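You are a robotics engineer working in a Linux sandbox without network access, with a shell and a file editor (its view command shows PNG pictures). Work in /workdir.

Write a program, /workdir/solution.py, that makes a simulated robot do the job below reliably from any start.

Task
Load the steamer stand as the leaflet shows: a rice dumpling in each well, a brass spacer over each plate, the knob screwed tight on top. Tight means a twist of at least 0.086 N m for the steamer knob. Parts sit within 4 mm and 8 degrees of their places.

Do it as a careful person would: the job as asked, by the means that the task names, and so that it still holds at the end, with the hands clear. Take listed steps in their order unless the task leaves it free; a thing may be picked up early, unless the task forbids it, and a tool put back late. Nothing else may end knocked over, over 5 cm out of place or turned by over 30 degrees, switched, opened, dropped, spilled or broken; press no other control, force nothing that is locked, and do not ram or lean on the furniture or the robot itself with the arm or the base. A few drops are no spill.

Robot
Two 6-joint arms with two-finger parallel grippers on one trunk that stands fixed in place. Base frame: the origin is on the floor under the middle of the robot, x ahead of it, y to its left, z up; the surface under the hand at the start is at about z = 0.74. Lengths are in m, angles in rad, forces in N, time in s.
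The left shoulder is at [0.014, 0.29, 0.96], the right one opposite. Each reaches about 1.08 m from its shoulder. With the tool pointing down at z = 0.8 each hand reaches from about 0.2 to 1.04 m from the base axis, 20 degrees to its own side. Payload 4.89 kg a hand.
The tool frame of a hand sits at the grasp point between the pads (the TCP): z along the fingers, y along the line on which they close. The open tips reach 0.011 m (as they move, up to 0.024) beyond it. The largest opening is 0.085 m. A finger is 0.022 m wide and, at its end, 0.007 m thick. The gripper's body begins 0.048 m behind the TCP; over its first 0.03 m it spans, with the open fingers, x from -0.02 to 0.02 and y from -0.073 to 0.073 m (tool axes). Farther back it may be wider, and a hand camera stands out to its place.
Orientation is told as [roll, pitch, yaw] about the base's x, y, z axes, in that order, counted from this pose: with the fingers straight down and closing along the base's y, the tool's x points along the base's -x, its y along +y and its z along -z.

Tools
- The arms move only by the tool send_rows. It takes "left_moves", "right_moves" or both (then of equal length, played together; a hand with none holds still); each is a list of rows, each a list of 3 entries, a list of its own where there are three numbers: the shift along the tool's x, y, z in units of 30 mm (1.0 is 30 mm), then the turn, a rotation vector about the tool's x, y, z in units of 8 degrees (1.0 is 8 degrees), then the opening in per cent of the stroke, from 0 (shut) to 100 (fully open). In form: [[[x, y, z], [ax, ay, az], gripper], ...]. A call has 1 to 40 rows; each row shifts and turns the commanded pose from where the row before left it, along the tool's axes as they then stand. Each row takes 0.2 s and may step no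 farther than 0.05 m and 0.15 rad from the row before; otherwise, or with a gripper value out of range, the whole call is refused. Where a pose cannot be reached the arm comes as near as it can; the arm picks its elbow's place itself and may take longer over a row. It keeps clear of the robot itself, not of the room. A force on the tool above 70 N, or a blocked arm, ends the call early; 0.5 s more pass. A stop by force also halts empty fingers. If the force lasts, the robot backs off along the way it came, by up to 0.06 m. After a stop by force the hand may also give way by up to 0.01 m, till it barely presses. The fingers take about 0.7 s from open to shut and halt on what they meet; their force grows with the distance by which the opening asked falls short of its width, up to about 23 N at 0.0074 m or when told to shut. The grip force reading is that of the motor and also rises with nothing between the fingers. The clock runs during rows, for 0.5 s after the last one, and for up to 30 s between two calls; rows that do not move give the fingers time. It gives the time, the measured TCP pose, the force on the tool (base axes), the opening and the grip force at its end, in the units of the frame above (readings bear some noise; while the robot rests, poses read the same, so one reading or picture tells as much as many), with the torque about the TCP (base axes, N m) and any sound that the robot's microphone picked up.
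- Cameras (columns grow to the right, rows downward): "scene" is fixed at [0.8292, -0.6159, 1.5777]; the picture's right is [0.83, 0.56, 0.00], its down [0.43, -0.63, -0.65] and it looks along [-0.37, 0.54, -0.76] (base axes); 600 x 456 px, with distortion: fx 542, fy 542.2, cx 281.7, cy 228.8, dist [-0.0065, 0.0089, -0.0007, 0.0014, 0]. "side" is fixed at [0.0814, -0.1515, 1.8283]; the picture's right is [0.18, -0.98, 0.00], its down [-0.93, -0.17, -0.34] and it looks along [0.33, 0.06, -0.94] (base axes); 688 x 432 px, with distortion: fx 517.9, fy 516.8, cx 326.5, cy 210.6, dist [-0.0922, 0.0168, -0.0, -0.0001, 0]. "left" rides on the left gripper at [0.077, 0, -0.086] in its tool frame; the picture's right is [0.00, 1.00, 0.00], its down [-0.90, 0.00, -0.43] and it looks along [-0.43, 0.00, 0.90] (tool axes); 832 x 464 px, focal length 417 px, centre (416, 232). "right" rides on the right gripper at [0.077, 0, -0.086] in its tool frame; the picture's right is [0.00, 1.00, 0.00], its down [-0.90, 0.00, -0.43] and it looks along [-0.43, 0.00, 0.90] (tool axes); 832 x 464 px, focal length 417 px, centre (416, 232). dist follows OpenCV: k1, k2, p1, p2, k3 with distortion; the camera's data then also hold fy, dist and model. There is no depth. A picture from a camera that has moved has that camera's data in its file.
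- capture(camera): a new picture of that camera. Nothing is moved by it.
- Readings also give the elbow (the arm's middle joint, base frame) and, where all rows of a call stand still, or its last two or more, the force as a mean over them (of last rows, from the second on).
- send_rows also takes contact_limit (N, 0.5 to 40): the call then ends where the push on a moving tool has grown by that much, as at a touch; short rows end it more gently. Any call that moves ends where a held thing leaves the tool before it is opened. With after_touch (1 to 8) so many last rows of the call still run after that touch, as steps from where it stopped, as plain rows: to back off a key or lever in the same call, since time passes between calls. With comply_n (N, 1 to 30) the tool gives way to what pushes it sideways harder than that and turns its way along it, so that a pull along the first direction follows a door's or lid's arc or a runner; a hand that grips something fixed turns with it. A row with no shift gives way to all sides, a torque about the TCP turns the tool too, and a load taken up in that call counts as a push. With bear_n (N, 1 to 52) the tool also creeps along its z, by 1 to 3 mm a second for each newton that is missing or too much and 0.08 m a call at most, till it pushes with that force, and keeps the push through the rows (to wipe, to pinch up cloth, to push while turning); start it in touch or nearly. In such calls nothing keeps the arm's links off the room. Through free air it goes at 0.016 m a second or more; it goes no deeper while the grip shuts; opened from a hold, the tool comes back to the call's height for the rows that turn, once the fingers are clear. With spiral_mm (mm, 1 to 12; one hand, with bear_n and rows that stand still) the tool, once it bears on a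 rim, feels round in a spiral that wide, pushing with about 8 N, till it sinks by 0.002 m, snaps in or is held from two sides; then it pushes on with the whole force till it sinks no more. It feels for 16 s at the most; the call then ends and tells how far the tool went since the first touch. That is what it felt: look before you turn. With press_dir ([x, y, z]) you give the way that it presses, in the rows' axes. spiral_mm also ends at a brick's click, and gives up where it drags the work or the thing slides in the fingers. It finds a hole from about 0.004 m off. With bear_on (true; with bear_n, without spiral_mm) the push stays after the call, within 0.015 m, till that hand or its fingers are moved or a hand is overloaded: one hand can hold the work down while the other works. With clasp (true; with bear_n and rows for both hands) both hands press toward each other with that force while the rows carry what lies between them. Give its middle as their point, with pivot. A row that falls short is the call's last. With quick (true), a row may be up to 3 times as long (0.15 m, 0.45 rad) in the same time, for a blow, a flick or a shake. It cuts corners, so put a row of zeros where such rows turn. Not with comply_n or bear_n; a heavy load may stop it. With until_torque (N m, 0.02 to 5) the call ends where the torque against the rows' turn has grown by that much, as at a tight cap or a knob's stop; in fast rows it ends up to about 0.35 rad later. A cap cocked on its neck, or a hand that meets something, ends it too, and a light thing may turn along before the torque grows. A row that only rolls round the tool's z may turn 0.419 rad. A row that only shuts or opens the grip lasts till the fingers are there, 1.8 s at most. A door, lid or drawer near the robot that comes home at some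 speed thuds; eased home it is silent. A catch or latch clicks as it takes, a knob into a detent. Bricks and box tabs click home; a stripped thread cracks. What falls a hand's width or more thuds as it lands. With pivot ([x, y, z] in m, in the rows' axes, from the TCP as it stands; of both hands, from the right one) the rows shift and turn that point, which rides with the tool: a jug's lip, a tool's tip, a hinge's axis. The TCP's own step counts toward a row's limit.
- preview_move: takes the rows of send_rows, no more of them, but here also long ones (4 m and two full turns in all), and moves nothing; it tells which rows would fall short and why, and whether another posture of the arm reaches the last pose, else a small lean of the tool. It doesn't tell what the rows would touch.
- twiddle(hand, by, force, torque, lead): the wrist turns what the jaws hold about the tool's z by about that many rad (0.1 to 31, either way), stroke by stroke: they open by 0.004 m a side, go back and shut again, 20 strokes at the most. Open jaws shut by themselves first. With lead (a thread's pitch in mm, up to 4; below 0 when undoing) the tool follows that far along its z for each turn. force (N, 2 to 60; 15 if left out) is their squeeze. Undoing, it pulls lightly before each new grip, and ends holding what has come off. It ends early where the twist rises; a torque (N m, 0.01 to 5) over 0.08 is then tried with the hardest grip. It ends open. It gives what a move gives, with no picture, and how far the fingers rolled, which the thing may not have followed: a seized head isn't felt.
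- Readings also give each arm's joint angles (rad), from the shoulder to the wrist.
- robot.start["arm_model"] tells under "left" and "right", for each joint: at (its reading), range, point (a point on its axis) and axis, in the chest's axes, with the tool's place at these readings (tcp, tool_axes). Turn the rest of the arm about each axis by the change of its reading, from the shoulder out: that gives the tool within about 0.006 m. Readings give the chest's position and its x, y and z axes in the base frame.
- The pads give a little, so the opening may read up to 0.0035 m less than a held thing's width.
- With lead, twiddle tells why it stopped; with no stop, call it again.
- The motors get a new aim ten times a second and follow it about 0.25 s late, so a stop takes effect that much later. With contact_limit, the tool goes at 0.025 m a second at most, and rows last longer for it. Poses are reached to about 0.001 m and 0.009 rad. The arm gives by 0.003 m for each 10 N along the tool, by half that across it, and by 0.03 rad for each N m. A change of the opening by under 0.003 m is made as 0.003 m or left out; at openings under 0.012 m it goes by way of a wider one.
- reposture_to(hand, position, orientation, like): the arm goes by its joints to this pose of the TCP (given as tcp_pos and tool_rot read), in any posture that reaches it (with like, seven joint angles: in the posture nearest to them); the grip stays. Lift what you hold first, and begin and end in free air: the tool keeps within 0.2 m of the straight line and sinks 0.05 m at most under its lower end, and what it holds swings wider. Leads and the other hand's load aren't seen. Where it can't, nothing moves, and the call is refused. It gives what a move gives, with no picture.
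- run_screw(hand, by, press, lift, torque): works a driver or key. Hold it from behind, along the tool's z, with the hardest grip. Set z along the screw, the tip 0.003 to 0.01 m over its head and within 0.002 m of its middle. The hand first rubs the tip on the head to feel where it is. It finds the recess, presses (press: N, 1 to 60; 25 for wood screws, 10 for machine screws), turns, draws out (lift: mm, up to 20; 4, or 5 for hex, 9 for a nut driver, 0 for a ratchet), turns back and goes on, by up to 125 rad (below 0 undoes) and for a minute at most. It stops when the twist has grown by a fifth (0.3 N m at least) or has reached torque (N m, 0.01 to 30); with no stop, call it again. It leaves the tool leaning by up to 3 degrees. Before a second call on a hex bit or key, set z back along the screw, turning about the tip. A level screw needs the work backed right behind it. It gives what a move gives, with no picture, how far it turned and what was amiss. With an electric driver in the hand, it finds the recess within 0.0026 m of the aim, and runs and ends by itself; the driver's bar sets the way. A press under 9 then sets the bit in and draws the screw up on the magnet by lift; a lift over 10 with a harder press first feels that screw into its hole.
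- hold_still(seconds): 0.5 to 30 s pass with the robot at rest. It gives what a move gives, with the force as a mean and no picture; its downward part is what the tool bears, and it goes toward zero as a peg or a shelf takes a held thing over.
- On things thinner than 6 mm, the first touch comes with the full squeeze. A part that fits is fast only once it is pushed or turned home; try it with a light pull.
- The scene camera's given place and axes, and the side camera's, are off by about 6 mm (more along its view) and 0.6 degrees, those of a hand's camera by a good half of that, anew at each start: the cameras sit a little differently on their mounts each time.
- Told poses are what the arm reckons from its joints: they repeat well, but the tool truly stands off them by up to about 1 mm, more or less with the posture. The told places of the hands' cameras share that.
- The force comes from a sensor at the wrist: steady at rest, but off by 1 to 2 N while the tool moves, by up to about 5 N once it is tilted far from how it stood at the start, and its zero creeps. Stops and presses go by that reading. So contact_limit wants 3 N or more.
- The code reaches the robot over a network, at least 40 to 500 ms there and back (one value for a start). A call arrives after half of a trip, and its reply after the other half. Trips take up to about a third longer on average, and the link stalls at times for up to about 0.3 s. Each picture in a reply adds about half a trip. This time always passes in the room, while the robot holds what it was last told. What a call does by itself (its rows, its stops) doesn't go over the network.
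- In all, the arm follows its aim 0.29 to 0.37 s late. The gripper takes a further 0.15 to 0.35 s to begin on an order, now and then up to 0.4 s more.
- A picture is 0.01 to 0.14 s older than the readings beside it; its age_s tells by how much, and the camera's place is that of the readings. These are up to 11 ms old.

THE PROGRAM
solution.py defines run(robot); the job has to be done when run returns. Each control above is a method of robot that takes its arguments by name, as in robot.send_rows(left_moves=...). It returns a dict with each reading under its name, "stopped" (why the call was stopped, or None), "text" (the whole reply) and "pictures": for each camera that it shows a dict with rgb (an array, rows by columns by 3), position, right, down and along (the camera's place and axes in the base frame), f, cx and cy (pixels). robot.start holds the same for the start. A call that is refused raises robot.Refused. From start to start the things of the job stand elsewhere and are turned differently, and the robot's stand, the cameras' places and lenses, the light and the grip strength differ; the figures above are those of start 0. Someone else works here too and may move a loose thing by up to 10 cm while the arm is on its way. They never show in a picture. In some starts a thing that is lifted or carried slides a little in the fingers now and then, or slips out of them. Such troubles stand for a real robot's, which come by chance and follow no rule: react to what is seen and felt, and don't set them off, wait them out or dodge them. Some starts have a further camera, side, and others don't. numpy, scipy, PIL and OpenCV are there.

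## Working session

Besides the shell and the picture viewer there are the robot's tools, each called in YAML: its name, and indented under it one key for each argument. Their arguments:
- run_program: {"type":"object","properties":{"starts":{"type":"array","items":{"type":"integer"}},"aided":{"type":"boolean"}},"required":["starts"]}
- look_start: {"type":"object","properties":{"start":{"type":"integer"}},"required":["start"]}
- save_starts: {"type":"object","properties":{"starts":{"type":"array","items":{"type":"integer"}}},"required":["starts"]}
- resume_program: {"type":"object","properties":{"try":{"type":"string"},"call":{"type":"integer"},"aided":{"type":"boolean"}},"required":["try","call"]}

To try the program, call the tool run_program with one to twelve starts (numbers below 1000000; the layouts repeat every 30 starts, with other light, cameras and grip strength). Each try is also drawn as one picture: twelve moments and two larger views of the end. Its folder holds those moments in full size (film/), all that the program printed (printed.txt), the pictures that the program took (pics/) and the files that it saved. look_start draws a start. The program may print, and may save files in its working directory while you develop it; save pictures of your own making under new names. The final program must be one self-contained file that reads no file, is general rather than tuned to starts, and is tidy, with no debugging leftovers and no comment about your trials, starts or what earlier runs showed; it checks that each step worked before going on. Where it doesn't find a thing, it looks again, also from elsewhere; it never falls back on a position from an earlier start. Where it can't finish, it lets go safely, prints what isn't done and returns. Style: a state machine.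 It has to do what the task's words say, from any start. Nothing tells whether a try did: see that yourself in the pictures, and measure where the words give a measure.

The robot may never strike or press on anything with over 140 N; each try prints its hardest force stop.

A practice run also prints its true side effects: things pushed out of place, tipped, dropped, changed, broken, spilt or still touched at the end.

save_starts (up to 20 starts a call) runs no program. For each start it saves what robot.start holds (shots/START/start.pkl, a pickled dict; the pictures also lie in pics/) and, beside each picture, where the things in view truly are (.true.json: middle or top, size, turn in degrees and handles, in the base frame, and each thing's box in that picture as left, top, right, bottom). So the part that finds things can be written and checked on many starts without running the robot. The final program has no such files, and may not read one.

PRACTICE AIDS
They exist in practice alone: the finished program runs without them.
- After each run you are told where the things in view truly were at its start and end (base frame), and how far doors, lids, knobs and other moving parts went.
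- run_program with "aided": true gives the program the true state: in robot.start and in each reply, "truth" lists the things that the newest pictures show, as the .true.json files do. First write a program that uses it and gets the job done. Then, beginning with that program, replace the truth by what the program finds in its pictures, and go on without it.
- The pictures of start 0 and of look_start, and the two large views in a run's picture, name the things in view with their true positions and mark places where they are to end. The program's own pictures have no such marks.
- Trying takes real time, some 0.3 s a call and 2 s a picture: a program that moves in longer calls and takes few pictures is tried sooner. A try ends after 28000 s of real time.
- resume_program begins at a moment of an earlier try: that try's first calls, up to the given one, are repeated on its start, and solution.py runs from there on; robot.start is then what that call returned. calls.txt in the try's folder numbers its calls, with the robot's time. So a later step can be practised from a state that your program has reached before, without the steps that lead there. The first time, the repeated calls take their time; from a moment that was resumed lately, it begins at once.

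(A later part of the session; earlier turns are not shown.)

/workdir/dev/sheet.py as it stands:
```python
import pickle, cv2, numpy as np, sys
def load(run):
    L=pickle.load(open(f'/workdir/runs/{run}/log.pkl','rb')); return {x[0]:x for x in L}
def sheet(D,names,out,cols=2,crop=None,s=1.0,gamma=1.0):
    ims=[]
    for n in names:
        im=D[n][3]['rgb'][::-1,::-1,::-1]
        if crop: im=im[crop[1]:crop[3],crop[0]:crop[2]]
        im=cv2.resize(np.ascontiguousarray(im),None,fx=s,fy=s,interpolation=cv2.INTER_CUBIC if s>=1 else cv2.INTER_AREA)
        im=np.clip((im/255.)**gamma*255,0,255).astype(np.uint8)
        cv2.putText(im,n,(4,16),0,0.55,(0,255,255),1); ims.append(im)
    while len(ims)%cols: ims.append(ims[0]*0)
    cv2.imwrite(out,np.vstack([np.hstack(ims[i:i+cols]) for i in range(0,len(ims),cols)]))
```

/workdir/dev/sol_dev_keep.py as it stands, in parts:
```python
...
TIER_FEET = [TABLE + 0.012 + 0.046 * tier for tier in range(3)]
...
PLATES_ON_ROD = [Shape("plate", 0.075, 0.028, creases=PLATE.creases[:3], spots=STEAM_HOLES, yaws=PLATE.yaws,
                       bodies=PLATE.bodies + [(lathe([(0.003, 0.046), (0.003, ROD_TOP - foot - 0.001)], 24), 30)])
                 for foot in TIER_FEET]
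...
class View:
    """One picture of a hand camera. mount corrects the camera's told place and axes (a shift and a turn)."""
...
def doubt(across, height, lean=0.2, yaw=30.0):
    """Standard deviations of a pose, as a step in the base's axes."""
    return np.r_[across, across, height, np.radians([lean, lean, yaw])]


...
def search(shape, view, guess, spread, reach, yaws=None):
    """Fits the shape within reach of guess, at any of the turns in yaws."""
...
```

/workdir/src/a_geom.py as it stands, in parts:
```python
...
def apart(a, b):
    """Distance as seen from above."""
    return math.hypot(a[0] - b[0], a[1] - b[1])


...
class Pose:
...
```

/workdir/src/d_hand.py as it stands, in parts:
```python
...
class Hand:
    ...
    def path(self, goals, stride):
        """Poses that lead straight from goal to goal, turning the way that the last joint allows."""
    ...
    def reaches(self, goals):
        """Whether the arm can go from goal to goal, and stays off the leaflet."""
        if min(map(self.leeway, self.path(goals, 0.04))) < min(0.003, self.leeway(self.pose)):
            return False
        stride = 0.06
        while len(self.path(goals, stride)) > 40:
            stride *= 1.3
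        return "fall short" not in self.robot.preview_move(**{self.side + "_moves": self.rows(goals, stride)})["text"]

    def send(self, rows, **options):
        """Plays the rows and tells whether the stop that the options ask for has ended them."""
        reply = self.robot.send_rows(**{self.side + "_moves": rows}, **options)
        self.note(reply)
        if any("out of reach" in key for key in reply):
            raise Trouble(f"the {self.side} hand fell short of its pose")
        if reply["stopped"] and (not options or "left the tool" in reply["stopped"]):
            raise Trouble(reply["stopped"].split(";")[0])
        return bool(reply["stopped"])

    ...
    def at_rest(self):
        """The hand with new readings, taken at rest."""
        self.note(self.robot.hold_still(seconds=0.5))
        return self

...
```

View /workdir/runs/041_start106/film.png

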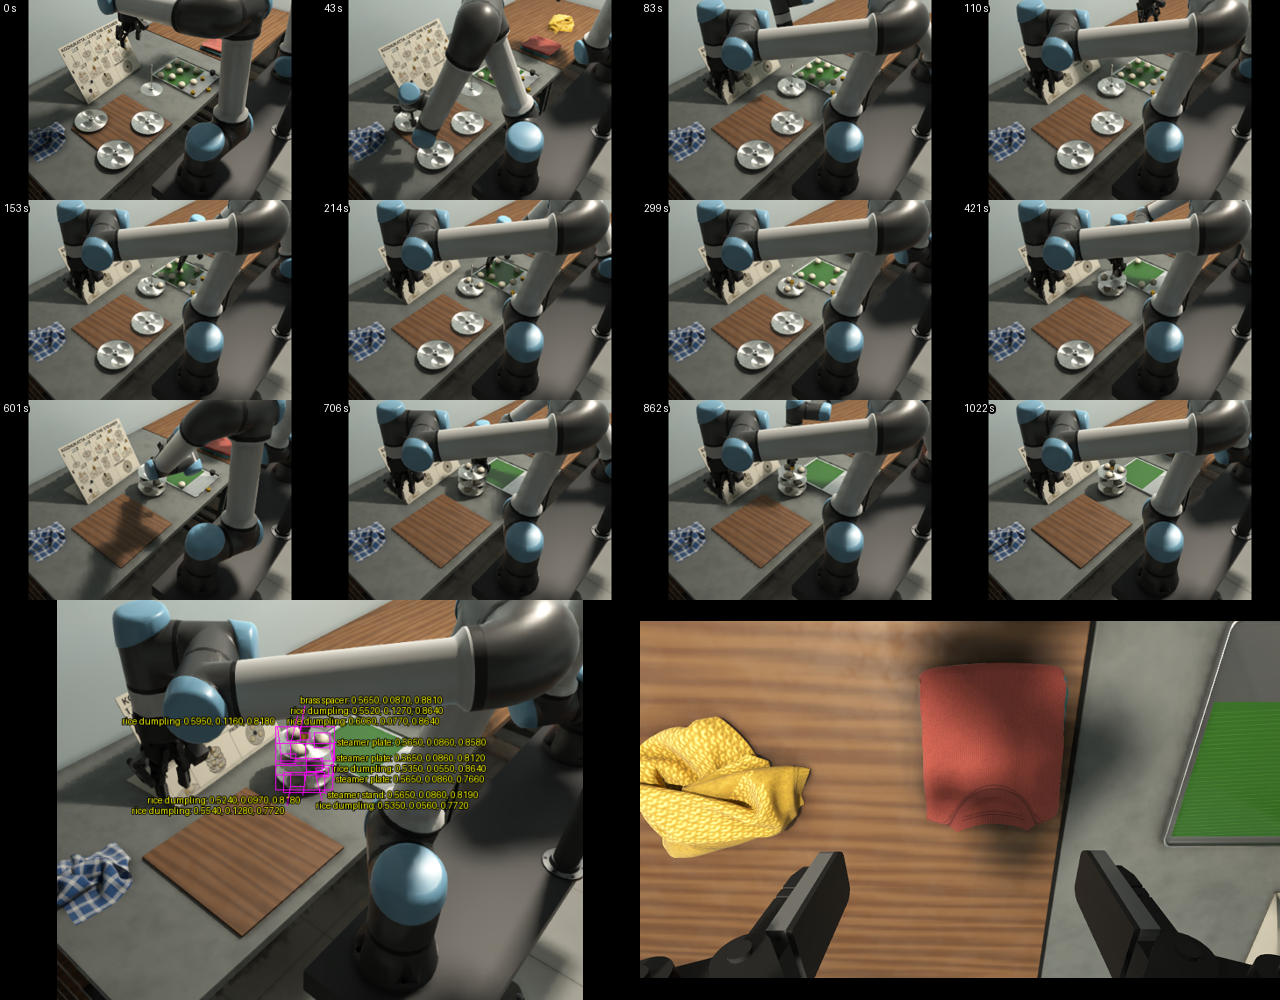

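```bash
cd /workdir; ls start0 start0/pics shots | head -60; python3 - <<'E'
import json,glob
f=sorted(glob.glob('/workdir/shots/16/pics/*scene*.true.json'))[0]
j=json.load(open(f)); print(type(j)); 
T=j if isinstance(j,list) else j.get('things',j)
for t in (T if isinstance(T,list) else [T]):
    print(str(t)[:260])
E
python3 - <<'E'
import cv2,numpy as np
a=cv2.imread('/workdir/runs/041_start106/film.png')[690:830,220:420]
b=cv2.imread('/workdir/start0/pics/000_side.png'); print(b.shape)
cv2.imwrite('/workdir/view/a.png',cv2.resize(a,None,fx=4,fy=4,interpolation=cv2.INTER_CUBIC))
E
```

```text
shots:
0
1
10
11
12
13
14
15
16
17
18
19
2
20
21
22
23
24
25
26
27
28
29
3
4
5
6
7
8
9

start0:
pics

start0/pics:
000_left.json
000_left.png
000_right.json
000_right.png
000_scene.json
000_scene.png
000_side.json
000_side.png
<class 'dict'>
{'name': 'steamer stand', 'centre': [0.566, 0.089, 0.819], 'size': [0.12, 0.12, 0.159], 'yaw': 178.0, 'tilt': 0, 'foot_top_z': [0.74, 0.899], 'box': [264, 153, 314, 229]}
{'name': 'steamer plate', 'centre': [0.384, 0.522, 0.762], 'size': [0.15, 0.148, 0.028], 'yaw': 180.0, 'tilt': 0, 'foot_top_z': [0.748, 0.776], 'box': [161, 324, 256, 400]}
{'name': 'rice dumpling', 'centre': [0.455, -0.03, 0.761], 'size': [0.037, 0.037, 0.035], 'yaw': 126.0, 'tilt': 0, 'foot_top_z': [0.744, 0.779], 'box': [348, 194, 364, 210]}
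{'name': 'rice dumpling', 'centre': [0.422, -0.091, 0.761], 'size': [0.037, 0.037, 0.035], 'yaw': -11.0, 'tilt': 0, 'foot_top_z': [0.744, 0.779], 'box': [373, 189, 389, 204]}
{'name': 'rice dumpling', 'centre': [0.47, -0.197, 0.761], 'size': [0.037, 0.037, 0.035], 'yaw': 164.0, 'tilt': 0, 'foot_top_z': [0.744, 0.779], 'box': [378, 167, 393, 181]}
{'name': 'brass spacer', 'centre': [0.376, -0.02, 0.753], 'size': [0.022, 0.022, 0.018], 'yaw': -87.0, 'tilt': 0, 'foot_top_z': [0.744, 0.762], 'box': [378, 212, 388, 224]}
{'name': 'steamer plate', 'centre': [0.405, 0.301, 0.762], 'size': [0.15, 0.148, 0.028], 'yaw': -70.0, 'tilt': 0, 'foot_top_z': [0.748, 0.776], 'box': [246, 257, 324, 309]}
{'name': 'rice dumpling', 'centre': [0.539, -0.053, 0.761], 'size': [0.037, 0.037, 0.035], 'yaw': 90.0, 'tilt': 0, 'foot_top_z': [0.744, 0.779], 'box': [325, 180, 340, 194]}
{'name': 'rice dumpling', 'centre': [0.539, -0.125, 0.761], 'size': [0.037, 0.037, 0.035], 'yaw': 127.0, 'tilt': 0, 'foot_top_z': [0.744, 0.779], 'box': [341, 169, 356, 183]}
{'name': 'rice dumpling', 'centre': [0.539, -0.197, 0.761], 'size': [0.037, 0.037, 0.035], 'yaw': 164.0, 'tilt': 0, 'foot_top_z': [0.744, 0.779], 'box': [356, 159, 370, 173]}
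{'name': 'brass spacer', 'centre': [0.405, -0.156, 0.753], 'size': [0.022, 0.022, 0.018], 'yaw': -140.0, 'tilt': 0, 'foot_top_z': [0.744, 0.762], 'box': [395, 185, 405, 196]}
{'name': 'steamer plate', 'centre': [0.611, 0.461, 0.762], 'size': [0.15, 0.148, 0.028], 'yaw': 16.0, 'tilt': 0, 'foot_top_z': [0.748, 0.776], 'box': [110, 255, 189, 308]}
{'name': 'rice dumpling', 'centre': [0.596, -0.023, 0.761], 'size': [0.037, 0.037, 0.035], 'yaw': -169.0, 'tilt': 0, 'foot_top_z': [0.744, 0.779], 'box': [300, 177, 316, 191]}
{'name': 'rice dumpling', 'centre': [0.615, -0.118, 0.761], 'size': [0.037, 0.037, 0.035], 'yaw': 47.0, 'tilt': 0, 'foot_top_z': [0.744, 0.779], 'box': [316, 162, 330, 175]}
{'name': 'rice dumpling', 'centre': [0.608, -0.197, 0.761], 'size': [0.037, 0.037, 0.035], 'yaw': 164.0, 'tilt': 0, 'foot_top_z': [0.744, 0.779], 'box': [334, 152, 349, 165]}
{'name': 'brass spacer', 'centre': [0.329, -0.099, 0.749], 'size': [0.022, 0.022, 0.018], 'yaw': 105.0, 'tilt': 0, 'foot_top_z': [0.74, 0.758], 'box': [412, 206, 422, 218]}
(432, 688, 3)
```

View /workdir/view/a.png

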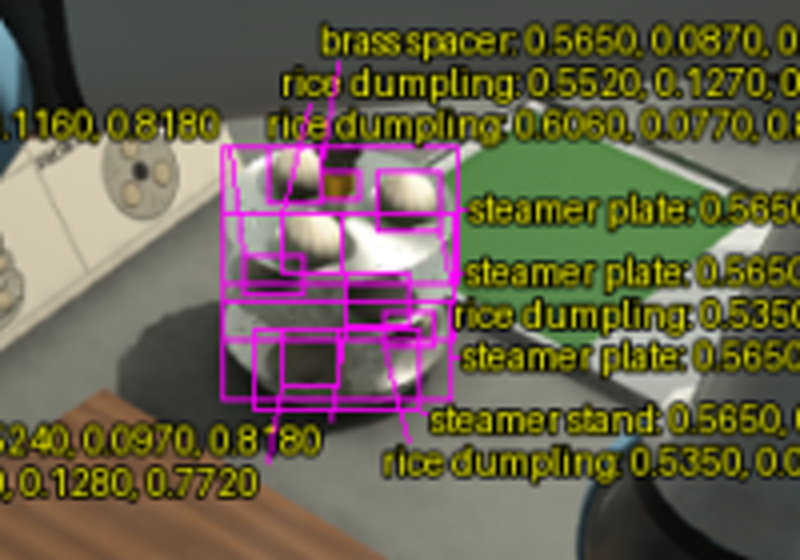

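View /workdir/start0/pics/000_side.png

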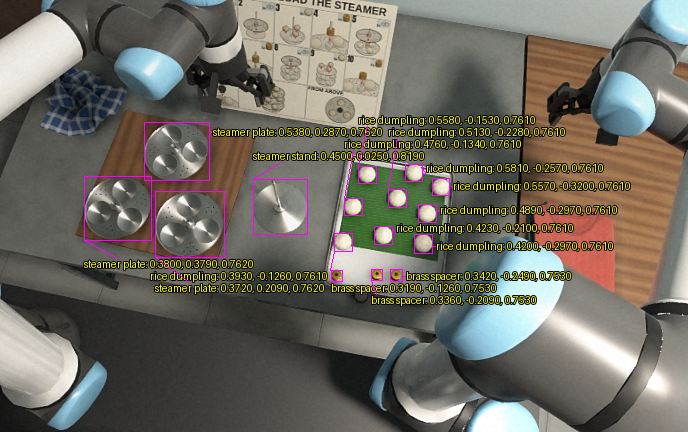

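```bash
cd /workdir; cat > dev/endjudge.py <<'E'
"""usage: endjudge.py < pasted 'start N' + end-truth text"""
import sys,re,math
import numpy as np
wrap=lambda a,p:(a+p/2)%p-p/2
for line in sys.stdin:
    if ':' not in line: continue
    name,rest=line.split(':',1)
    T={}
    for k,x,y,z,t in re.findall(r'(\w+) \[?([-\d.]+),? ([-\d.]+),? ([-\d.]+)\]? ([-\d.]+)',rest): T.setdefault(k,[]).append(np.array([float(x),float(y),float(z),float(t)]))
    c=T['st'][0]; P=sorted(T['p'],key=lambda p:p[2])
    W=np.array([[p[0]+.0425*math.cos(math.radians(p[3]+90+120*k)),p[1]+.0425*math.sin(math.radians(p[3]+90+120*k)),p[2]+.0060] for p in P for k in range(3)])
    off=[np.linalg.norm(W-d[:3],axis=1) for d in T['d']]
    print(name,'plates',[(float(p[2]),int(wrap(p[3]-P[0][3]-60*k,120))) for k,p in enumerate(P)],'wells filled',len({int(o.argmin()) for o in off}),'worst dumpling %.1f mm'%(1000*max(o.min() for o in off)),
      'spacers',sorted(float(s[2]) for s in T.get('s',[])),'worst off-axis %.1f'%(1000*max(np.hypot(*(s-c)[:2]) for s in P+T.get('s',[]))),'knob',[float(k[2]) for k in T.get('k',[])])
E
python3 dev/endjudge.py <<'E'
101: st .437 .049 .819 -163; p .436 .049 .858 116; d .398 .03 .864 0; d .401 .072 .818 0; d .472 .026 .864 0; s .436 .049 .835 0; p .436 .049 .812 174; d .44 .093 .772 0; d .475 .066 .818 0; d .471 .025 .772 0; s .436 .049 .881 0; p .436 .05 .766 -125; d .439 .091 .864 0; d .398 .032 .772 0; d .432 .006 .818 0; s .437 .049 .789 0
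102: st .484 .053 .819 -84; p .484 .053 .812 174; d .522 .071 .818 0; d .479 .011 .818 0; d .445 .036 .864 0; s .484 .054 .881 0; p .484 .054 .858 -125; d .445 .036 .772 0; d .519 .027 .772 0; d .45 .078 .818 0; s .484 .053 .789 0; p .484 .053 .766 -7; d .489 .096 .772 0; d .519 .029 .864 0; d .488 .096 .864 0; s .484 .053 .835 0
103: st .75 .032 .819 -96; p .75 .031 .766 -121; d .712 .01 .864 0; d .712 .011 .772 0; s .75 .032 .835 0; p .75 .031 .812 -62; d .713 .054 .818 0; d .787 .009 .772 0; d .748 .074 .864 0; s .749 .032 .881 0; p .749 .032 .858 -119; d .75 .075 .772 0; d .787 .051 .818 0; d .786 .011 .864 0; s .749 .031 .789 0; k .75 .032 .904 0
104: st .421 .043 .819 -105; p .421 .043 .858 127; d .383 .062 .818 0; d .456 .067 .818 0; d .425 0.0 .818 0; s .421 .043 .789 0; p .421 .043 .812 -176; d .46 .027 .864 0; d .418 .086 .772 0; d .387 .017 .864 0; s .421 .043 .835 0; p .421 .043 .766 -116; d .386 .019 .772 0; d .46 .024 .772 0; d .416 .085 .864 0; s .421 .044 .881 0
105: st .415 .078 .819 -90; p .416 .078 .858 120; d .416 .12 .864 0; d .379 .057 .864 0; d .379 .099 .818 0; s .416 .077 .835 0; p .416 .077 .812 179; d .452 .056 .772 0; d .416 .121 .772 0; d .453 .098 .818 0; s .415 .078 .789 0; p .416 .078 .766 -1; d .378 .057 .772 0; d .415 .035 .818 0; d .452 .057 .864 0; s .416 .078 .881 0
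106: st .565 .086 .819 -169; p .565 .086 .858 137; d .606 .077 .864 0; d .524 .097 .818 0; d .576 .045 .818 0; s .565 .086 .835 0; p .565 .086 .812 -165; d .595 .116 .818 0; d .606 .075 .772 0; d .535 .056 .772 0; s .565 .086 .789 0; p .565 .086 .766 15; d .552 .127 .864 0; d .554 .128 .772 0; d .535 .055 .864 0; s .565 .087 .881 0
E
cat > dev/endpics.py <<'E'
"""last hand pictures (check of each plate is not numbered, so: last two pictures) of each run"""
import sys,glob,os,json,cv2,numpy as np
ims=[]
for r in sorted(glob.glob(f'/workdir/runs/{sys.argv[1]}_*')):
    F=sorted(glob.glob(r+'/pics/*right.png'),key=lambda f:int(os.path.basename(f).split('_')[0]))
    im=cv2.imread(F[-1])[::-1,::-1][72:392,256:576].copy(); cv2.putText(im,r.split('/')[-1],(4,14),0,0.5,(0,255,255),1); ims.append(im)
c=3 if len(ims)<=6 else 4
while len(ims)%c: ims.append(ims[0]*0)
cv2.imwrite('/workdir/view/a.png',np.vstack([np.hstack(ims[i:i+c]) for i in range(0,len(ims),c)]))
E
python3 dev/endpics.py 041
cat > /tmp/c.py <<'E'
exec(open('/workdir/dev/lib.py').read())
r='/workdir/runs/041_start106'
F=sorted(glob.glob(r+'/pics/*t.png'),key=lambda f:int(os.path.basename(f).split('_')[0]))
out=[]
for f in F[8:]:
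    j=json.load(open(f[:-4]+'.json')); j['rgb']=cv2.imread(f)[:,:,::-1]; v=View(j,np.zeros(6))
    if apart(v.camera.pos,(0.565,0.087))>0.22: continue
    S=[search(PLATES_ON_ROD[k],v,Pose(np.array([0.565,0.087,TIER_FEET[k]])),doubt(0.004,0.004,0.5),0.008) for k in range(3)]
    k=int(np.argmax([s.spots+s.match for s in S])); s=S[k]
    if s.spots>=9: out.append(f"{os.path.basename(f)[:-4]}:T{k+1} {wrap(s.pose.yaw-90-60*k,120):.0f}")
print(' | '.join(out))
E
python3 /tmp/c.py
```

```text
101 plates [(0.766, 0), (0.812, -1), (0.858, 1)] wells filled 9 worst dumpling 2.1 mm spacers [0.789, 0.835, 0.881] worst off-axis 1.4 knob []
102 plates [(0.766, 0), (0.812, 1), (0.858, 2)] wells filled 9 worst dumpling 1.1 mm spacers [0.789, 0.835, 0.881] worst off-axis 1.0 knob []
103 plates [(0.766, 0), (0.812, -1), (0.858, 2)] wells filled 8 worst dumpling 1.7 mm spacers [0.789, 0.835, 0.881] worst off-axis 1.4 knob [0.904]
104 plates [(0.766, 0), (0.812, 0), (0.858, 3)] wells filled 9 worst dumpling 1.2 mm spacers [0.789, 0.835, 0.881] worst off-axis 1.0 knob []
105 plates [(0.766, 0), (0.812, 0), (0.858, 1)] wells filled 9 worst dumpling 0.9 mm spacers [0.789, 0.835, 0.881] worst off-axis 1.4 knob []
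106 plates [(0.766, 0), (0.812, 0), (0.858, 2)] wells filled 9 worst dumpling 1.0 mm spacers [0.789, 0.835, 0.881] worst off-axis 1.0 knob []
061_left:T1 3 | 066_right:T1 3 | 070_right:T1 3 | 074_right:T1 3 | 077_right:T1 3 | 084_right:T1 3 | 110_right:T1 3 | 112_right:T1 3 | 119_right:T1 3 | 149_right:T1 3 | 151_right:T1 3 | 158_right:T1 3 | 187_right:T1 3 | 189_right:T1 3 | 196_right:T1 3 | 210_right:T1 3 | 212_right:T1 3 | 223_right:T1 3 | 226_right:T1 3 | 254_left:T2 3 | 276_right:T2 3 | 278_right:T2 3 | 284_right:T2 3 | 303_right:T2 4 | 305_right:T2 4 | 312_right:T2 3 | 331_right:T2 4 | 333_right:T2 3 | 339_right:T2 3 | 353_right:T2 3 | 365_right:T2 3 | 368_right:T2 3 | 395_left:T3 16 | 399_left:T3 15 | 415_left:T3 11 | 436_right:T3 11 | 438_right:T3 11 | 444_right:T3 11 | 470_right:T3 11 | 472_right:T3 11 | 478_right:T3 11 | 497_right:T3 11 | 499_right:T3 11 | 505_right:T3 11 | 522_right:T3 11 | 524_right:T3 11 | 534_right:T3 17 | 537_right:T3 17 | 550_right:T3 17 | 569_right:T3 18 | 572_right:T3 18
```

View /workdir/view/a.png

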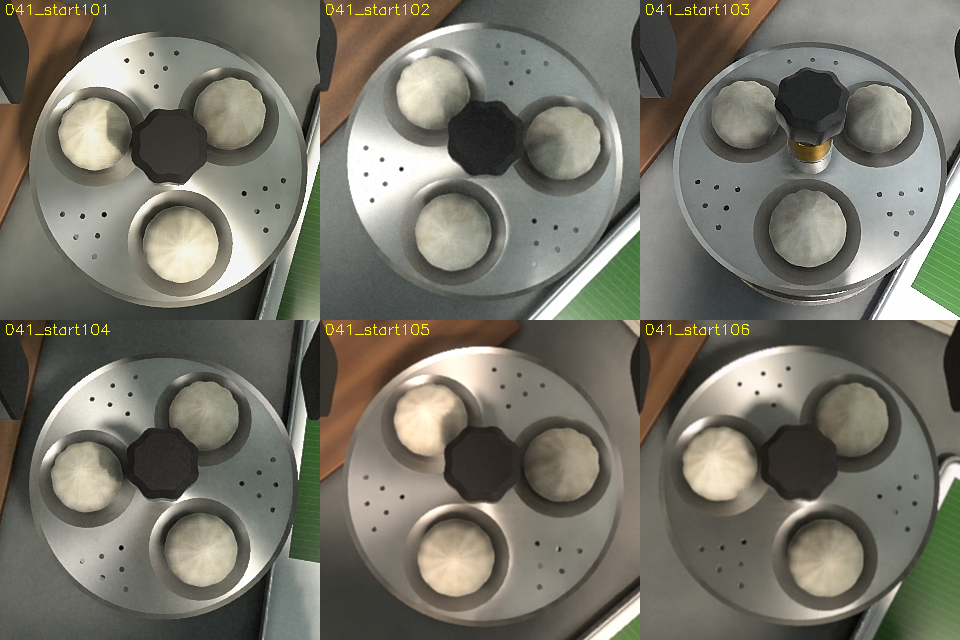

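run_program:
  starts: [207,208,209,210,211,212]

```text
start 207: the program ran to its end; ended at 1053 s after 525 calls; force stops 0; side effects: none; picture: runs/042_start207/film.png
truly, at the start (base frame, m): steamer stand middle [0.408, -0.004, 0.819], turned -176.0 degrees; steamer plate middle [0.314, 0.362, 0.762], turned -93.0 degrees; rice dumpling middle [0.37, -0.153, 0.761], turned 90.0 degrees; rice dumpling middle [0.37, -0.225, 0.761], turned 127.0 degrees; rice dumpling middle [0.37, -0.297, 0.761], turned 164.0 degrees; brass spacer middle [0.313, -0.129, 0.753], turned -41.0 degrees; steamer plate middle [0.305, 0.192, 0.762], turned -73.0 degrees; rice dumpling middle [0.439, -0.153, 0.761], turned 90.0 degrees; rice dumpling middle [0.439, -0.225, 0.761], turned 127.0 degrees; rice dumpling middle [0.439, -0.297, 0.761], turned 164.0 degrees; brass spacer middle [0.26, -0.141, 0.753], turned -112.0 degrees; steamer plate middle [0.471, 0.269, 0.762], turned -53.0 degrees; rice dumpling middle [0.532, -0.129, 0.761], turned -4.0 degrees; rice dumpling middle [0.508, -0.225, 0.761], turned 127.0 degrees; rice dumpling middle [0.508, -0.297, 0.761], turned 164.0 degrees; brass spacer middle [0.323, -0.172, 0.753], turned 170.0 degrees
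truly, at the end (base frame, m): steamer stand middle [0.408, -0.003, 0.819], turned -177.0 degrees; steamer plate middle [0.409, -0.003, 0.858], turned 122.0 degrees; rice dumpling middle [0.373, -0.026, 0.864], turned 104.0 degrees; rice dumpling middle [0.409, 0.041, 0.772], turned 46.0 degrees; rice dumpling middle [0.371, 0.018, 0.818], turned 154.0 degrees; brass spacer middle [0.409, -0.003, 0.789], turned 62.0 degrees; steamer plate middle [0.408, -0.003, 0.812], turned 180.0 degrees; rice dumpling middle [0.409, -0.046, 0.818], turned 139.0 degrees; rice dumpling middle [0.372, -0.025, 0.772], turned 154.0 degrees; rice dumpling middle [0.445, 0.018, 0.818], turned -166.0 degrees; brass spacer middle [0.409, -0.003, 0.881], turned 100.0 degrees; steamer plate middle [0.409, -0.003, 0.766], turned -121.0 degrees; rice dumpling middle [0.446, -0.022, 0.864], turned -32.0 degrees; rice dumpling middle [0.408, 0.039, 0.864], turned 176.0 degrees; rice dumpling middle [0.446, -0.025, 0.772], turned -64.0 degrees; brass spacer middle [0.408, -0.003, 0.835], turned -140.0 degrees
plate 1: done
dumplings on plate 1: stopped in row 1 (right hand): the held thing left the tool
dumplings on plate 1: done
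spacer 1: done
check of plate 1: done
plate 2: done
dumplings on plate 2: done
spacer 2: done
check of plate 2: done
plate 3: done
dumplings on plate 3: the part is not where it was
dumplings on plate 3: done
spacer 3: done
check of plate 3: done
knob: it is first set on a free spot of the tray
knob: done
last check: done
The steamer stand is loaded; the knob was tightened with 0.17 N m.

start 208: the program ran to its end; ended at 599 s after 644 calls; force stops 0; side effects: none; picture: runs/042_start208/film.png
truly, at the start (base frame, m): steamer stand middle [0.441, 0.048, 0.819], turned -83.0 degrees; steamer plate middle [0.314, 0.4, 0.762], turned -89.0 degrees; rice dumpling middle [0.37, -0.103, 0.761], turned 90.0 degrees; rice dumpling middle [0.353, -0.161, 0.761], turned -99.0 degrees; rice dumpling middle [0.37, -0.247, 0.761], turned 164.0 degrees; brass spacer middle [0.283, -0.083, 0.753], turned 173.0 degrees; steamer plate middle [0.316, 0.23, 0.762], turned -69.0 degrees; rice dumpling middle [0.439, -0.103, 0.761], turned 90.0 degrees; rice dumpling middle [0.439, -0.175, 0.761], turned 127.0 degrees; rice dumpling middle [0.469, -0.241, 0.761], turned -177.0 degrees; brass spacer middle [0.292, -0.145, 0.753], turned 90.0 degrees; steamer plate middle [0.477, 0.317, 0.762], turned -49.0 degrees; rice dumpling middle [0.508, -0.103, 0.761], turned 90.0 degrees; rice dumpling middle [0.508, -0.175, 0.761], turned 127.0 degrees; rice dumpling middle [0.524, -0.26, 0.761], turned 12.0 degrees; brass spacer middle [0.292, -0.199, 0.753], turned 90.0 degrees
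truly, at the end (base frame, m): steamer stand middle [0.441, 0.049, 0.819], turned -83.0 degrees; steamer plate middle [0.314, 0.4, 0.762], turned -89.0 degrees; rice dumpling middle [0.406, 0.025, 0.772], turned 100.0 degrees; rice dumpling middle [0.48, 0.028, 0.772], turned 12.0 degrees; rice dumpling middle [0.371, -0.227, 0.761], turned 165.0 degrees; brass spacer middle [0.283, -0.083, 0.753], turned 173.0 degrees; steamer plate middle [0.316, 0.23, 0.762], turned -69.0 degrees; rice dumpling middle [0.499, -0.204, 0.761], turned 89.0 degrees; rice dumpling middle [0.439, -0.175, 0.761], turned 126.0 degrees; rice dumpling middle [0.449, -0.242, 0.761], turned -177.0 degrees; brass spacer middle [0.292, -0.145, 0.753], turned 90.0 degrees; steamer plate middle [0.442, 0.049, 0.766], turned -119.0 degrees; rice dumpling middle [0.5, -0.133, 0.761], turned 95.0 degrees; rice dumpling middle [0.368, -0.155, 0.761], turned 125.0 degrees; rice dumpling middle [0.426, -0.105, 0.761], turned 15.0 degrees; brass spacer middle [0.292, -0.199, 0.753], turned 90.0 degrees
plate 1: done
dumplings on plate 1: the part is not where it was
dumplings on plate 1: a dumpling is off the middle of its well
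dumplings on plate 1: the part is not where it was
dumplings on plate 1: it is first set on a free spot of the tray
dumplings on plate 1: it is first set on a free spot of the tray
dumplings on plate 1: it is first set on a free spot of the tray
dumplings on plate 1: it is first set on a free spot of the tray
dumplings on plate 1: it is first set on a free spot of the tray
dumplings on plate 1: it is first set on a free spot of the tray
dumplings on plate 1: it is first set on a free spot of the tray
dumplings on plate 1: it is first set on a free spot of the tray
dumplings on plate 1: it is first set on a free spot of the tray
dumplings on plate 1: it is first set on a free spot of the tray
dumplings on plate 1: it is first set on a free spot of the tray
Stopped because too many tries. Not done: dumplings on plate 1, spacer 1, check of plate 1, plate 2, dumplings on plate 2, spacer 2, check of plate 2, plate 3, dumplings on plate 3, spacer 3, check of plate 3, knob, last check.

start 209: the program ran to its end; ended at 1087 s after 544 calls; force stops 0; side effects: none; picture: runs/042_start209/film.png
truly, at the start (base frame, m): steamer stand middle [0.503, -0.051, 0.819], turned -93.0 degrees; steamer plate middle [0.37, 0.328, 0.762], turned -96.0 degrees; rice dumpling middle [0.42, -0.203, 0.761], turned 90.0 degrees; rice dumpling middle [0.42, -0.275, 0.761], turned 127.0 degrees; rice dumpling middle [0.429, -0.368, 0.761], turned -97.0 degrees; brass spacer middle [0.319, -0.201, 0.753], turned -156.0 degrees; steamer plate middle [0.353, 0.158, 0.762], turned -76.0 degrees; rice dumpling middle [0.489, -0.203, 0.761], turned 90.0 degrees; rice dumpling middle [0.501, -0.257, 0.761], turned -76.0 degrees; rice dumpling middle [0.489, -0.347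, 0.761], turned 164.0 degrees; brass spacer middle [0.342, -0.245, 0.753], turned 90.0 degrees; steamer plate middle [0.523, 0.227, 0.762], turned -56.0 degrees; rice dumpling middle [0.583, -0.182, 0.761], turned 106.0 degrees; rice dumpling middle [0.582, -0.261, 0.761], turned -157.0 degrees; rice dumpling middle [0.579, -0.364, 0.761], turned -159.0 degrees; brass spacer middle [0.282, -0.285, 0.749], turned -39.0 degrees
truly, at the end (base frame, m): steamer stand middle [0.5, -0.051, 0.819], turned -94.0 degrees; steamer plate middle [0.5, -0.05, 0.858], turned 125.0 degrees; rice dumpling middle [0.539, -0.07, 0.772], turned -149.0 degrees; rice dumpling middle [0.497, -0.008, 0.772], turned 62.0 degrees; rice dumpling middle [0.465, -0.074, 0.864], turned 9.0 degrees; brass spacer middle [0.5, -0.051, 0.835], turned -93.0 degrees; steamer plate middle [0.5, -0.05, 0.766], turned -116.0 degrees; rice dumpling middle [0.462, -0.032, 0.818], turned 65.0 degrees; rice dumpling middle [0.536, -0.028, 0.818], turned -21.0 degrees; rice dumpling middle [0.464, -0.076, 0.772], turned -168.0 degrees; brass spacer middle [0.5, -0.052, 0.789], turned 173.0 degrees; steamer plate middle [0.5, -0.051, 0.812], turned -177.0 degrees; rice dumpling middle [0.538, -0.069, 0.864], turned 91.0 degrees; rice dumpling middle [0.501, -0.093, 0.818], turned -86.0 degrees; rice dumpling middle [0.497, -0.009, 0.864], turned -74.0 degrees; brass spacer middle [0.5, -0.051, 0.881], turned -18.0 degrees
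plate 1: stopped in row 5 (left hand): the held thing left the tool
plate 1: it is not seen in its place
plate 1: done
dumplings on plate 1: done
spacer 1: done
check of plate 1: done
plate 2: its wells are out of line
plate 2: done
dumplings on plate 2: done
spacer 2: done
check of plate 2: done
plate 3: done
dumplings on plate 3: done
spacer 3: it is first set on a free spot of the tray
spacer 3: done
check of plate 3: done
knob: done
last check: done
The steamer stand is loaded; the knob was tightened with 0.16 N m.

start 210: the program ran to its end; ended at 979 s after 571 calls; force stops 0; side effects: none; picture: runs/042_start210/film.png
truly, at the start (base frame, m): steamer stand middle [0.45, 0.025, 0.819], turned -78.0 degrees; steamer plate middle [0.38, 0.379, 0.762], turned -93.0 degrees; rice dumpling middle [0.393, -0.126, 0.761], turned -34.0 degrees; rice dumpling middle [0.423, -0.21, 0.761], turned 42.0 degrees; rice dumpling middle [0.42, -0.297, 0.761], turned 164.0 degrees; brass spacer middle [0.319, -0.126, 0.753], turned 49.0 degrees; steamer plate middle [0.372, 0.209, 0.762], turned -73.0 degrees; rice dumpling middle [0.476, -0.134, 0.761], turned 70.0 degrees; rice dumpling middle [0.513, -0.228, 0.761], turned -139.0 degrees; rice dumpling middle [0.489, -0.297, 0.761], turned 164.0 degrees; brass spacer middle [0.336, -0.209, 0.753], turned -153.0 degrees; steamer plate middle [0.538, 0.287, 0.762], turned -53.0 degrees; rice dumpling middle [0.558, -0.153, 0.761], turned 90.0 degrees; rice dumpling middle [0.581, -0.257, 0.761], turned -99.0 degrees; rice dumpling middle [0.557, -0.32, 0.761], turned 120.0 degrees; brass spacer middle [0.342, -0.249, 0.753], turned 90.0 degrees
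truly, at the end (base frame, m): steamer stand middle [0.451, 0.02, 0.819], turned -68.0 degrees; steamer plate middle [0.452, 0.02, 0.858], turned 125.0 degrees; rice dumpling middle [0.49, 0.002, 0.864], turned -130.0 degrees; rice dumpling middle [0.419, -0.008, 0.772], turned 80.0 degrees; rice dumpling middle [0.459, -0.022, 0.818], turned -115.0 degrees; brass spacer middle [0.451, 0.02, 0.789], turned 149.0 degrees; steamer plate middle [0.452, 0.02, 0.812], turned 70.0 degrees; rice dumpling middle [0.417, -0.004, 0.864], turned 33.0 degrees; rice dumpling middle [0.444, 0.062, 0.772], turned 150.0 degrees; rice dumpling middle [0.492, 0.005, 0.772], turned -55.0 degrees; brass spacer middle [0.452, 0.02, 0.835], turned -69.0 degrees; steamer plate middle [0.452, 0.02, 0.766], turned -110.0 degrees; rice dumpling middle [0.484, 0.047, 0.818], turned 118.0 degrees; rice dumpling middle [0.412, 0.034, 0.818], turned -99.0 degrees; rice dumpling middle [0.449, 0.061, 0.864], turned -87.0 degrees; brass spacer middle [0.451, 0.021, 0.881], turned 174.0 degrees
plate 1: done
dumplings on plate 1: done
spacer 1: stopped in row 4 (right hand): the held thing left the tool
spacer 1: it is not seen in its place
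spacer 1: done
check of plate 1: done
plate 2: its wells are out of line
plate 2: its wells are out of line
plate 2: done
dumplings on plate 2: done
spacer 2: done
check of plate 2: done
plate 3: done
dumplings on plate 3: done
spacer 3: done
check of plate 3: done
knob: done
last check: done
The steamer stand is loaded; the knob was tightened with 0.18 N m.

start 211: the program ran to its end; ended at 902 s after 520 calls; force stops 0; side effects: none; picture: runs/042_start211/film.png
truly, at the start (base frame, m): steamer stand middle [0.448, 0.116, 0.819], turned -29.0 degrees; steamer plate middle [0.293, 0.486, 0.762], turned -90.0 degrees; rice dumpling middle [0.351, -0.05, 0.761], turned 88.0 degrees; rice dumpling middle [0.349, -0.122, 0.761], turned 125.0 degrees; rice dumpling middle [0.326, -0.213, 0.761], turned -37.0 degrees; brass spacer middle [0.274, -0.036, 0.753], turned 88.0 degrees; steamer plate middle [0.293, 0.316, 0.762], turned -70.0 degrees; rice dumpling middle [0.42, -0.052, 0.761], turned 88.0 degrees; rice dumpling middle [0.418, -0.124, 0.761], turned 125.0 degrees; rice dumpling middle [0.418, -0.213, 0.761], turned 174.0 degrees; brass spacer middle [0.268, -0.077, 0.753], turned -170.0 degrees; steamer plate middle [0.491, 0.45, 0.762], turned 177.0 degrees; rice dumpling middle [0.489, -0.054, 0.761], turned 88.0 degrees; rice dumpling middle [0.487, -0.126, 0.761], turned 125.0 degrees; rice dumpling middle [0.498, -0.207, 0.761], turned -94.0 degrees; brass spacer middle [0.276, -0.135, 0.753], turned -90.0 degrees
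truly, at the end (base frame, m): steamer stand middle [0.449, 0.115, 0.819], turned -33.0 degrees; steamer plate middle [0.449, 0.115, 0.812], turned 54.0 degrees; rice dumpling middle [0.415, 0.14, 0.818], turned 31.0 degrees; rice dumpling middle [0.488, 0.133, 0.818], turned 130.0 degrees; rice dumpling middle [0.454, 0.158, 0.864], turned -41.0 degrees; brass spacer middle [0.449, 0.115, 0.789], turned 68.0 degrees; steamer plate middle [0.449, 0.115, 0.858], turned -126.0 degrees; rice dumpling middle [0.483, 0.09, 0.772], turned -178.0 degrees; rice dumpling middle [0.453, 0.157, 0.772], turned 20.0 degrees; rice dumpling middle [0.484, 0.09, 0.864], turned 89.0 degrees; brass spacer middle [0.449, 0.115, 0.835], turned 135.0 degrees; steamer plate middle [0.449, 0.115, 0.766], turned 115.0 degrees; rice dumpling middle [0.445, 0.073, 0.818], turned 122.0 degrees; rice dumpling middle [0.411, 0.097, 0.772], turned 140.0 degrees; rice dumpling middle [0.411, 0.098, 0.864], turned -61.0 degrees; brass spacer middle [0.449, 0.115, 0.881], turned -157.0 degrees
plate 1: done
dumplings on plate 1: done
spacer 1: done
check of plate 1: done
plate 2: done
dumplings on plate 2: done
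spacer 2: done
check of plate 2: done
plate 3: done
dumplings on plate 3: done
spacer 3: done
check of plate 3: done
knob: it is first set on a free spot of the tray
knob: done
last check: done
The steamer stand is loaded; the knob was tightened with 0.20 N m.

start 212: the program ran to its end; ended at 955 s after 542 calls; force stops 0; side effects: none; picture: runs/042_start212/film.png
truly, at the start (base frame, m): steamer stand middle [0.478, -0.053, 0.819], turned 83.0 degrees; steamer plate middle [0.326, 0.314, 0.762], turned -95.0 degrees; rice dumpling middle [0.376, -0.181, 0.761], turned -153.0 degrees; rice dumpling middle [0.366, -0.267, 0.761], turned 61.0 degrees; rice dumpling middle [0.37, -0.378, 0.761], turned -84.0 degrees; brass spacer middle [0.271, -0.186, 0.753], turned -33.0 degrees; steamer plate middle [0.31, 0.145, 0.762], turned -75.0 degrees; rice dumpling middle [0.439, -0.203, 0.761], turned 90.0 degrees; rice dumpling middle [0.439, -0.275, 0.761], turned 127.0 degrees; rice dumpling middle [0.439, -0.347, 0.761], turned 164.0 degrees; brass spacer middle [0.31, -0.242, 0.753], turned -142.0 degrees; steamer plate middle [0.479, 0.215, 0.762], turned -55.0 degrees; rice dumpling middle [0.523, -0.177, 0.761], turned 25.0 degrees; rice dumpling middle [0.508, -0.275, 0.761], turned 127.0 degrees; rice dumpling middle [0.531, -0.377, 0.761], turned -150.0 degrees; brass spacer middle [0.265, -0.231, 0.753], turned 115.0 degrees
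truly, at the end (base frame, m): steamer stand middle [0.477, -0.055, 0.819], turned 82.0 degrees; steamer plate middle [0.477, -0.055, 0.858], turned 119.0 degrees; rice dumpling middle [0.475, -0.097, 0.818], turned -164.0 degrees; rice dumpling middle [0.441, -0.032, 0.818], turned 46.0 degrees; rice dumpling middle [0.44, -0.076, 0.864], turned 35.0 degrees; brass spacer middle [0.477, -0.055, 0.881], turned 40.0 degrees; steamer plate middle [0.477, -0.055, 0.812], turned 177.0 degrees; rice dumpling middle [0.515, -0.035, 0.818], turned 103.0 degrees; rice dumpling middle [0.479, -0.011, 0.772], turned 55.0 degrees; rice dumpling middle [0.439, -0.074, 0.772], turned -162.0 degrees; brass spacer middle [0.477, -0.055, 0.789], turned -67.0 degrees; steamer plate middle [0.477, -0.055, 0.766], turned -123.0 degrees; rice dumpling middle [0.513, -0.076, 0.864], turned 42.0 degrees; rice dumpling middle [0.513, -0.078, 0.772], turned -104.0 degrees; rice dumpling middle [0.478, -0.013, 0.864], turned -81.0 degrees; brass spacer middle [0.476, -0.055, 0.835], turned 9.0 degrees
plate 1: done
dumplings on plate 1: done
spacer 1: done
check of plate 1: done
plate 2: done
dumplings on plate 2: done
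spacer 2: stopped in row 7 (right hand): the held thing left the tool
spacer 2: it is not seen in its place
spacer 2: done
check of plate 2: done
plate 3: done
dumplings on plate 3: done
spacer 3: done
check of plate 3: done
knob: it is first set on a free spot of the tray
knob: done
last check: done
The steamer stand is loaded; the knob was tightened with 0.16 N m.
```

```bash
cd /workdir; python3 dev/endjudge.py <<'E'
207: st .408 -.003 .819 -177; p .409 -.003 .858 122; d .373 -.026 .864 0; d .409 .041 .772 0; d .371 .018 .818 0; s .409 -.003 .789 0; p .408 -.003 .812 180; d .409 -.046 .818 0; d .372 -.025 .772 0; d .445 .018 .818 0; s .409 -.003 .881 0; p .409 -.003 .766 -121; d .446 -.022 .864 0; d .408 .039 .864 0; d .446 -.025 .772 0; s .408 -.003 .835 0
209: st .5 -.051 .819 -94; p .5 -.05 .858 125; d .539 -.07 .772 0; d .497 -.008 .772 0; d .465 -.074 .864 0; s .5 -.051 .835 0; p .5 -.05 .766 -116; d .462 -.032 .818 0; d .536 -.028 .818 0; d .464 -.076 .772 0; s .5 -.052 .789 0; p .5 -.051 .812 -177; d .538 -.069 .864 0; d .501 -.093 .818 0; d .497 -.009 .864 0; s .5 -.051 .881 0
210: st .451 .02 .819 -68; p .452 .02 .858 125; d .49 .002 .864 0; d .419 -.008 .772 0; d .459 -.022 .818 0; s .451 .02 .789 0; p .452 .02 .812 70; d .417 -.004 .864 0; d .444 .062 .772 0; d .492 .005 .772 0; s .452 .02 .835 0; p .452 .02 .766 -110; d .484 .047 .818 0; d .412 .034 .818 0; d .449 .061 .864 0; s .451 .021 .881 0
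211: st .449 .115 .819 -33; p .449 .115 .812 54; d .415 .14 .818 0; d .488 .133 .818 0; d .454 .158 .864 0; s .449 .115 .789 0; p .449 .115 .858 -126; d .483 .09 .772 0; d .453 .157 .772 0; d .484 .09 .864 0; s .449 .115 .835 0; p .449 .115 .766 115; d .445 .073 .818 0; d .411 .097 .772 0; d .411 .098 .864 0; s .449 .115 .881 0
212: st .477 -.055 .819 82; p .477 -.055 .858 119; d .475 -.097 .818 0; d .441 -.032 .818 0; d .44 -.076 .864 0; s .477 -.055 .881 0; p .477 -.055 .812 177; d .515 -.035 .818 0; d .479 -.011 .772 0; d .439 -.074 .772 0; s .477 -.055 .789 0; p .477 -.055 .766 -123; d .513 -.076 .864 0; d .513 -.078 .772 0; d .478 -.013 .864 0; s .476 -.055 .835 0
E
python3 dev/endpics.py 042; cp view/a.png view/b.png
ls runs/042_start208/pics/*right.png | sed 's/.*\///; s/_right.png//' | tr '\n' ' '; echo; awk '{print $4}' runs/042_start208/calls.txt | sed 's/send_rows/s/; s/preview_move/p/; s/capture/C/; s/hold_still/h/' | tr -d '\n' | cut -c1-400
```

```text
207 plates [(0.766, 0), (0.812, 1), (0.858, 3)] wells filled 9 worst dumpling 1.7 mm spacers [0.789, 0.835, 0.881] worst off-axis 1.0 knob []
209 plates [(0.766, 0), (0.812, -1), (0.858, 1)] wells filled 9 worst dumpling 2.4 mm spacers [0.789, 0.835, 0.881] worst off-axis 1.0 knob []
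210 plates [(0.766, 0), (0.812, 0), (0.858, -5)] wells filled 9 worst dumpling 1.5 mm spacers [0.789, 0.835, 0.881] worst off-axis 1.0 knob []
211 plates [(0.766, 0), (0.812, -1), (0.858, -1)] wells filled 9 worst dumpling 1.0 mm spacers [0.789, 0.835, 0.881] worst off-axis 0.0 knob []
212 plates [(0.766, 0), (0.812, 0), (0.858, 2)] wells filled 9 worst dumpling 1.6 mm spacers [0.789, 0.835, 0.881] worst off-axis 1.0 knob []
000 065 069 072 076 079 083 086 090 095 100 105 120 122 129 132 137 150 152 159 163 169 214 258 301 344 387 429 433 439 442 445 488 530 533 540 543 546 588 592 598 601 604 647 650 657 660 663 
spsCpsCpsCpsCpsCpsCpsCpsCpsCppsCsssssCsCpsCsssspssCspsCpsCpsCpsCpsCpsCpsCpsCppsCpspsCppsCsssshhhhhssCsCssspsCpsCppsCssshhhhhssCsCssspsCppsCpspsCpppppppppppppppppppppppppssssshhhhhsssspsCpppppppppppppppppppppppppssssshhhhhsssspsCpppppppppppppppppppppppppsssshhhhhsssspsCpppppppppppppppppppppppppsssshhhhhsssspsCpppppppppppppppppppppppppsssshhhhhsssspsCpppppppppppppppppppppppppsssshhhhhsssspsCpsCpppps
```

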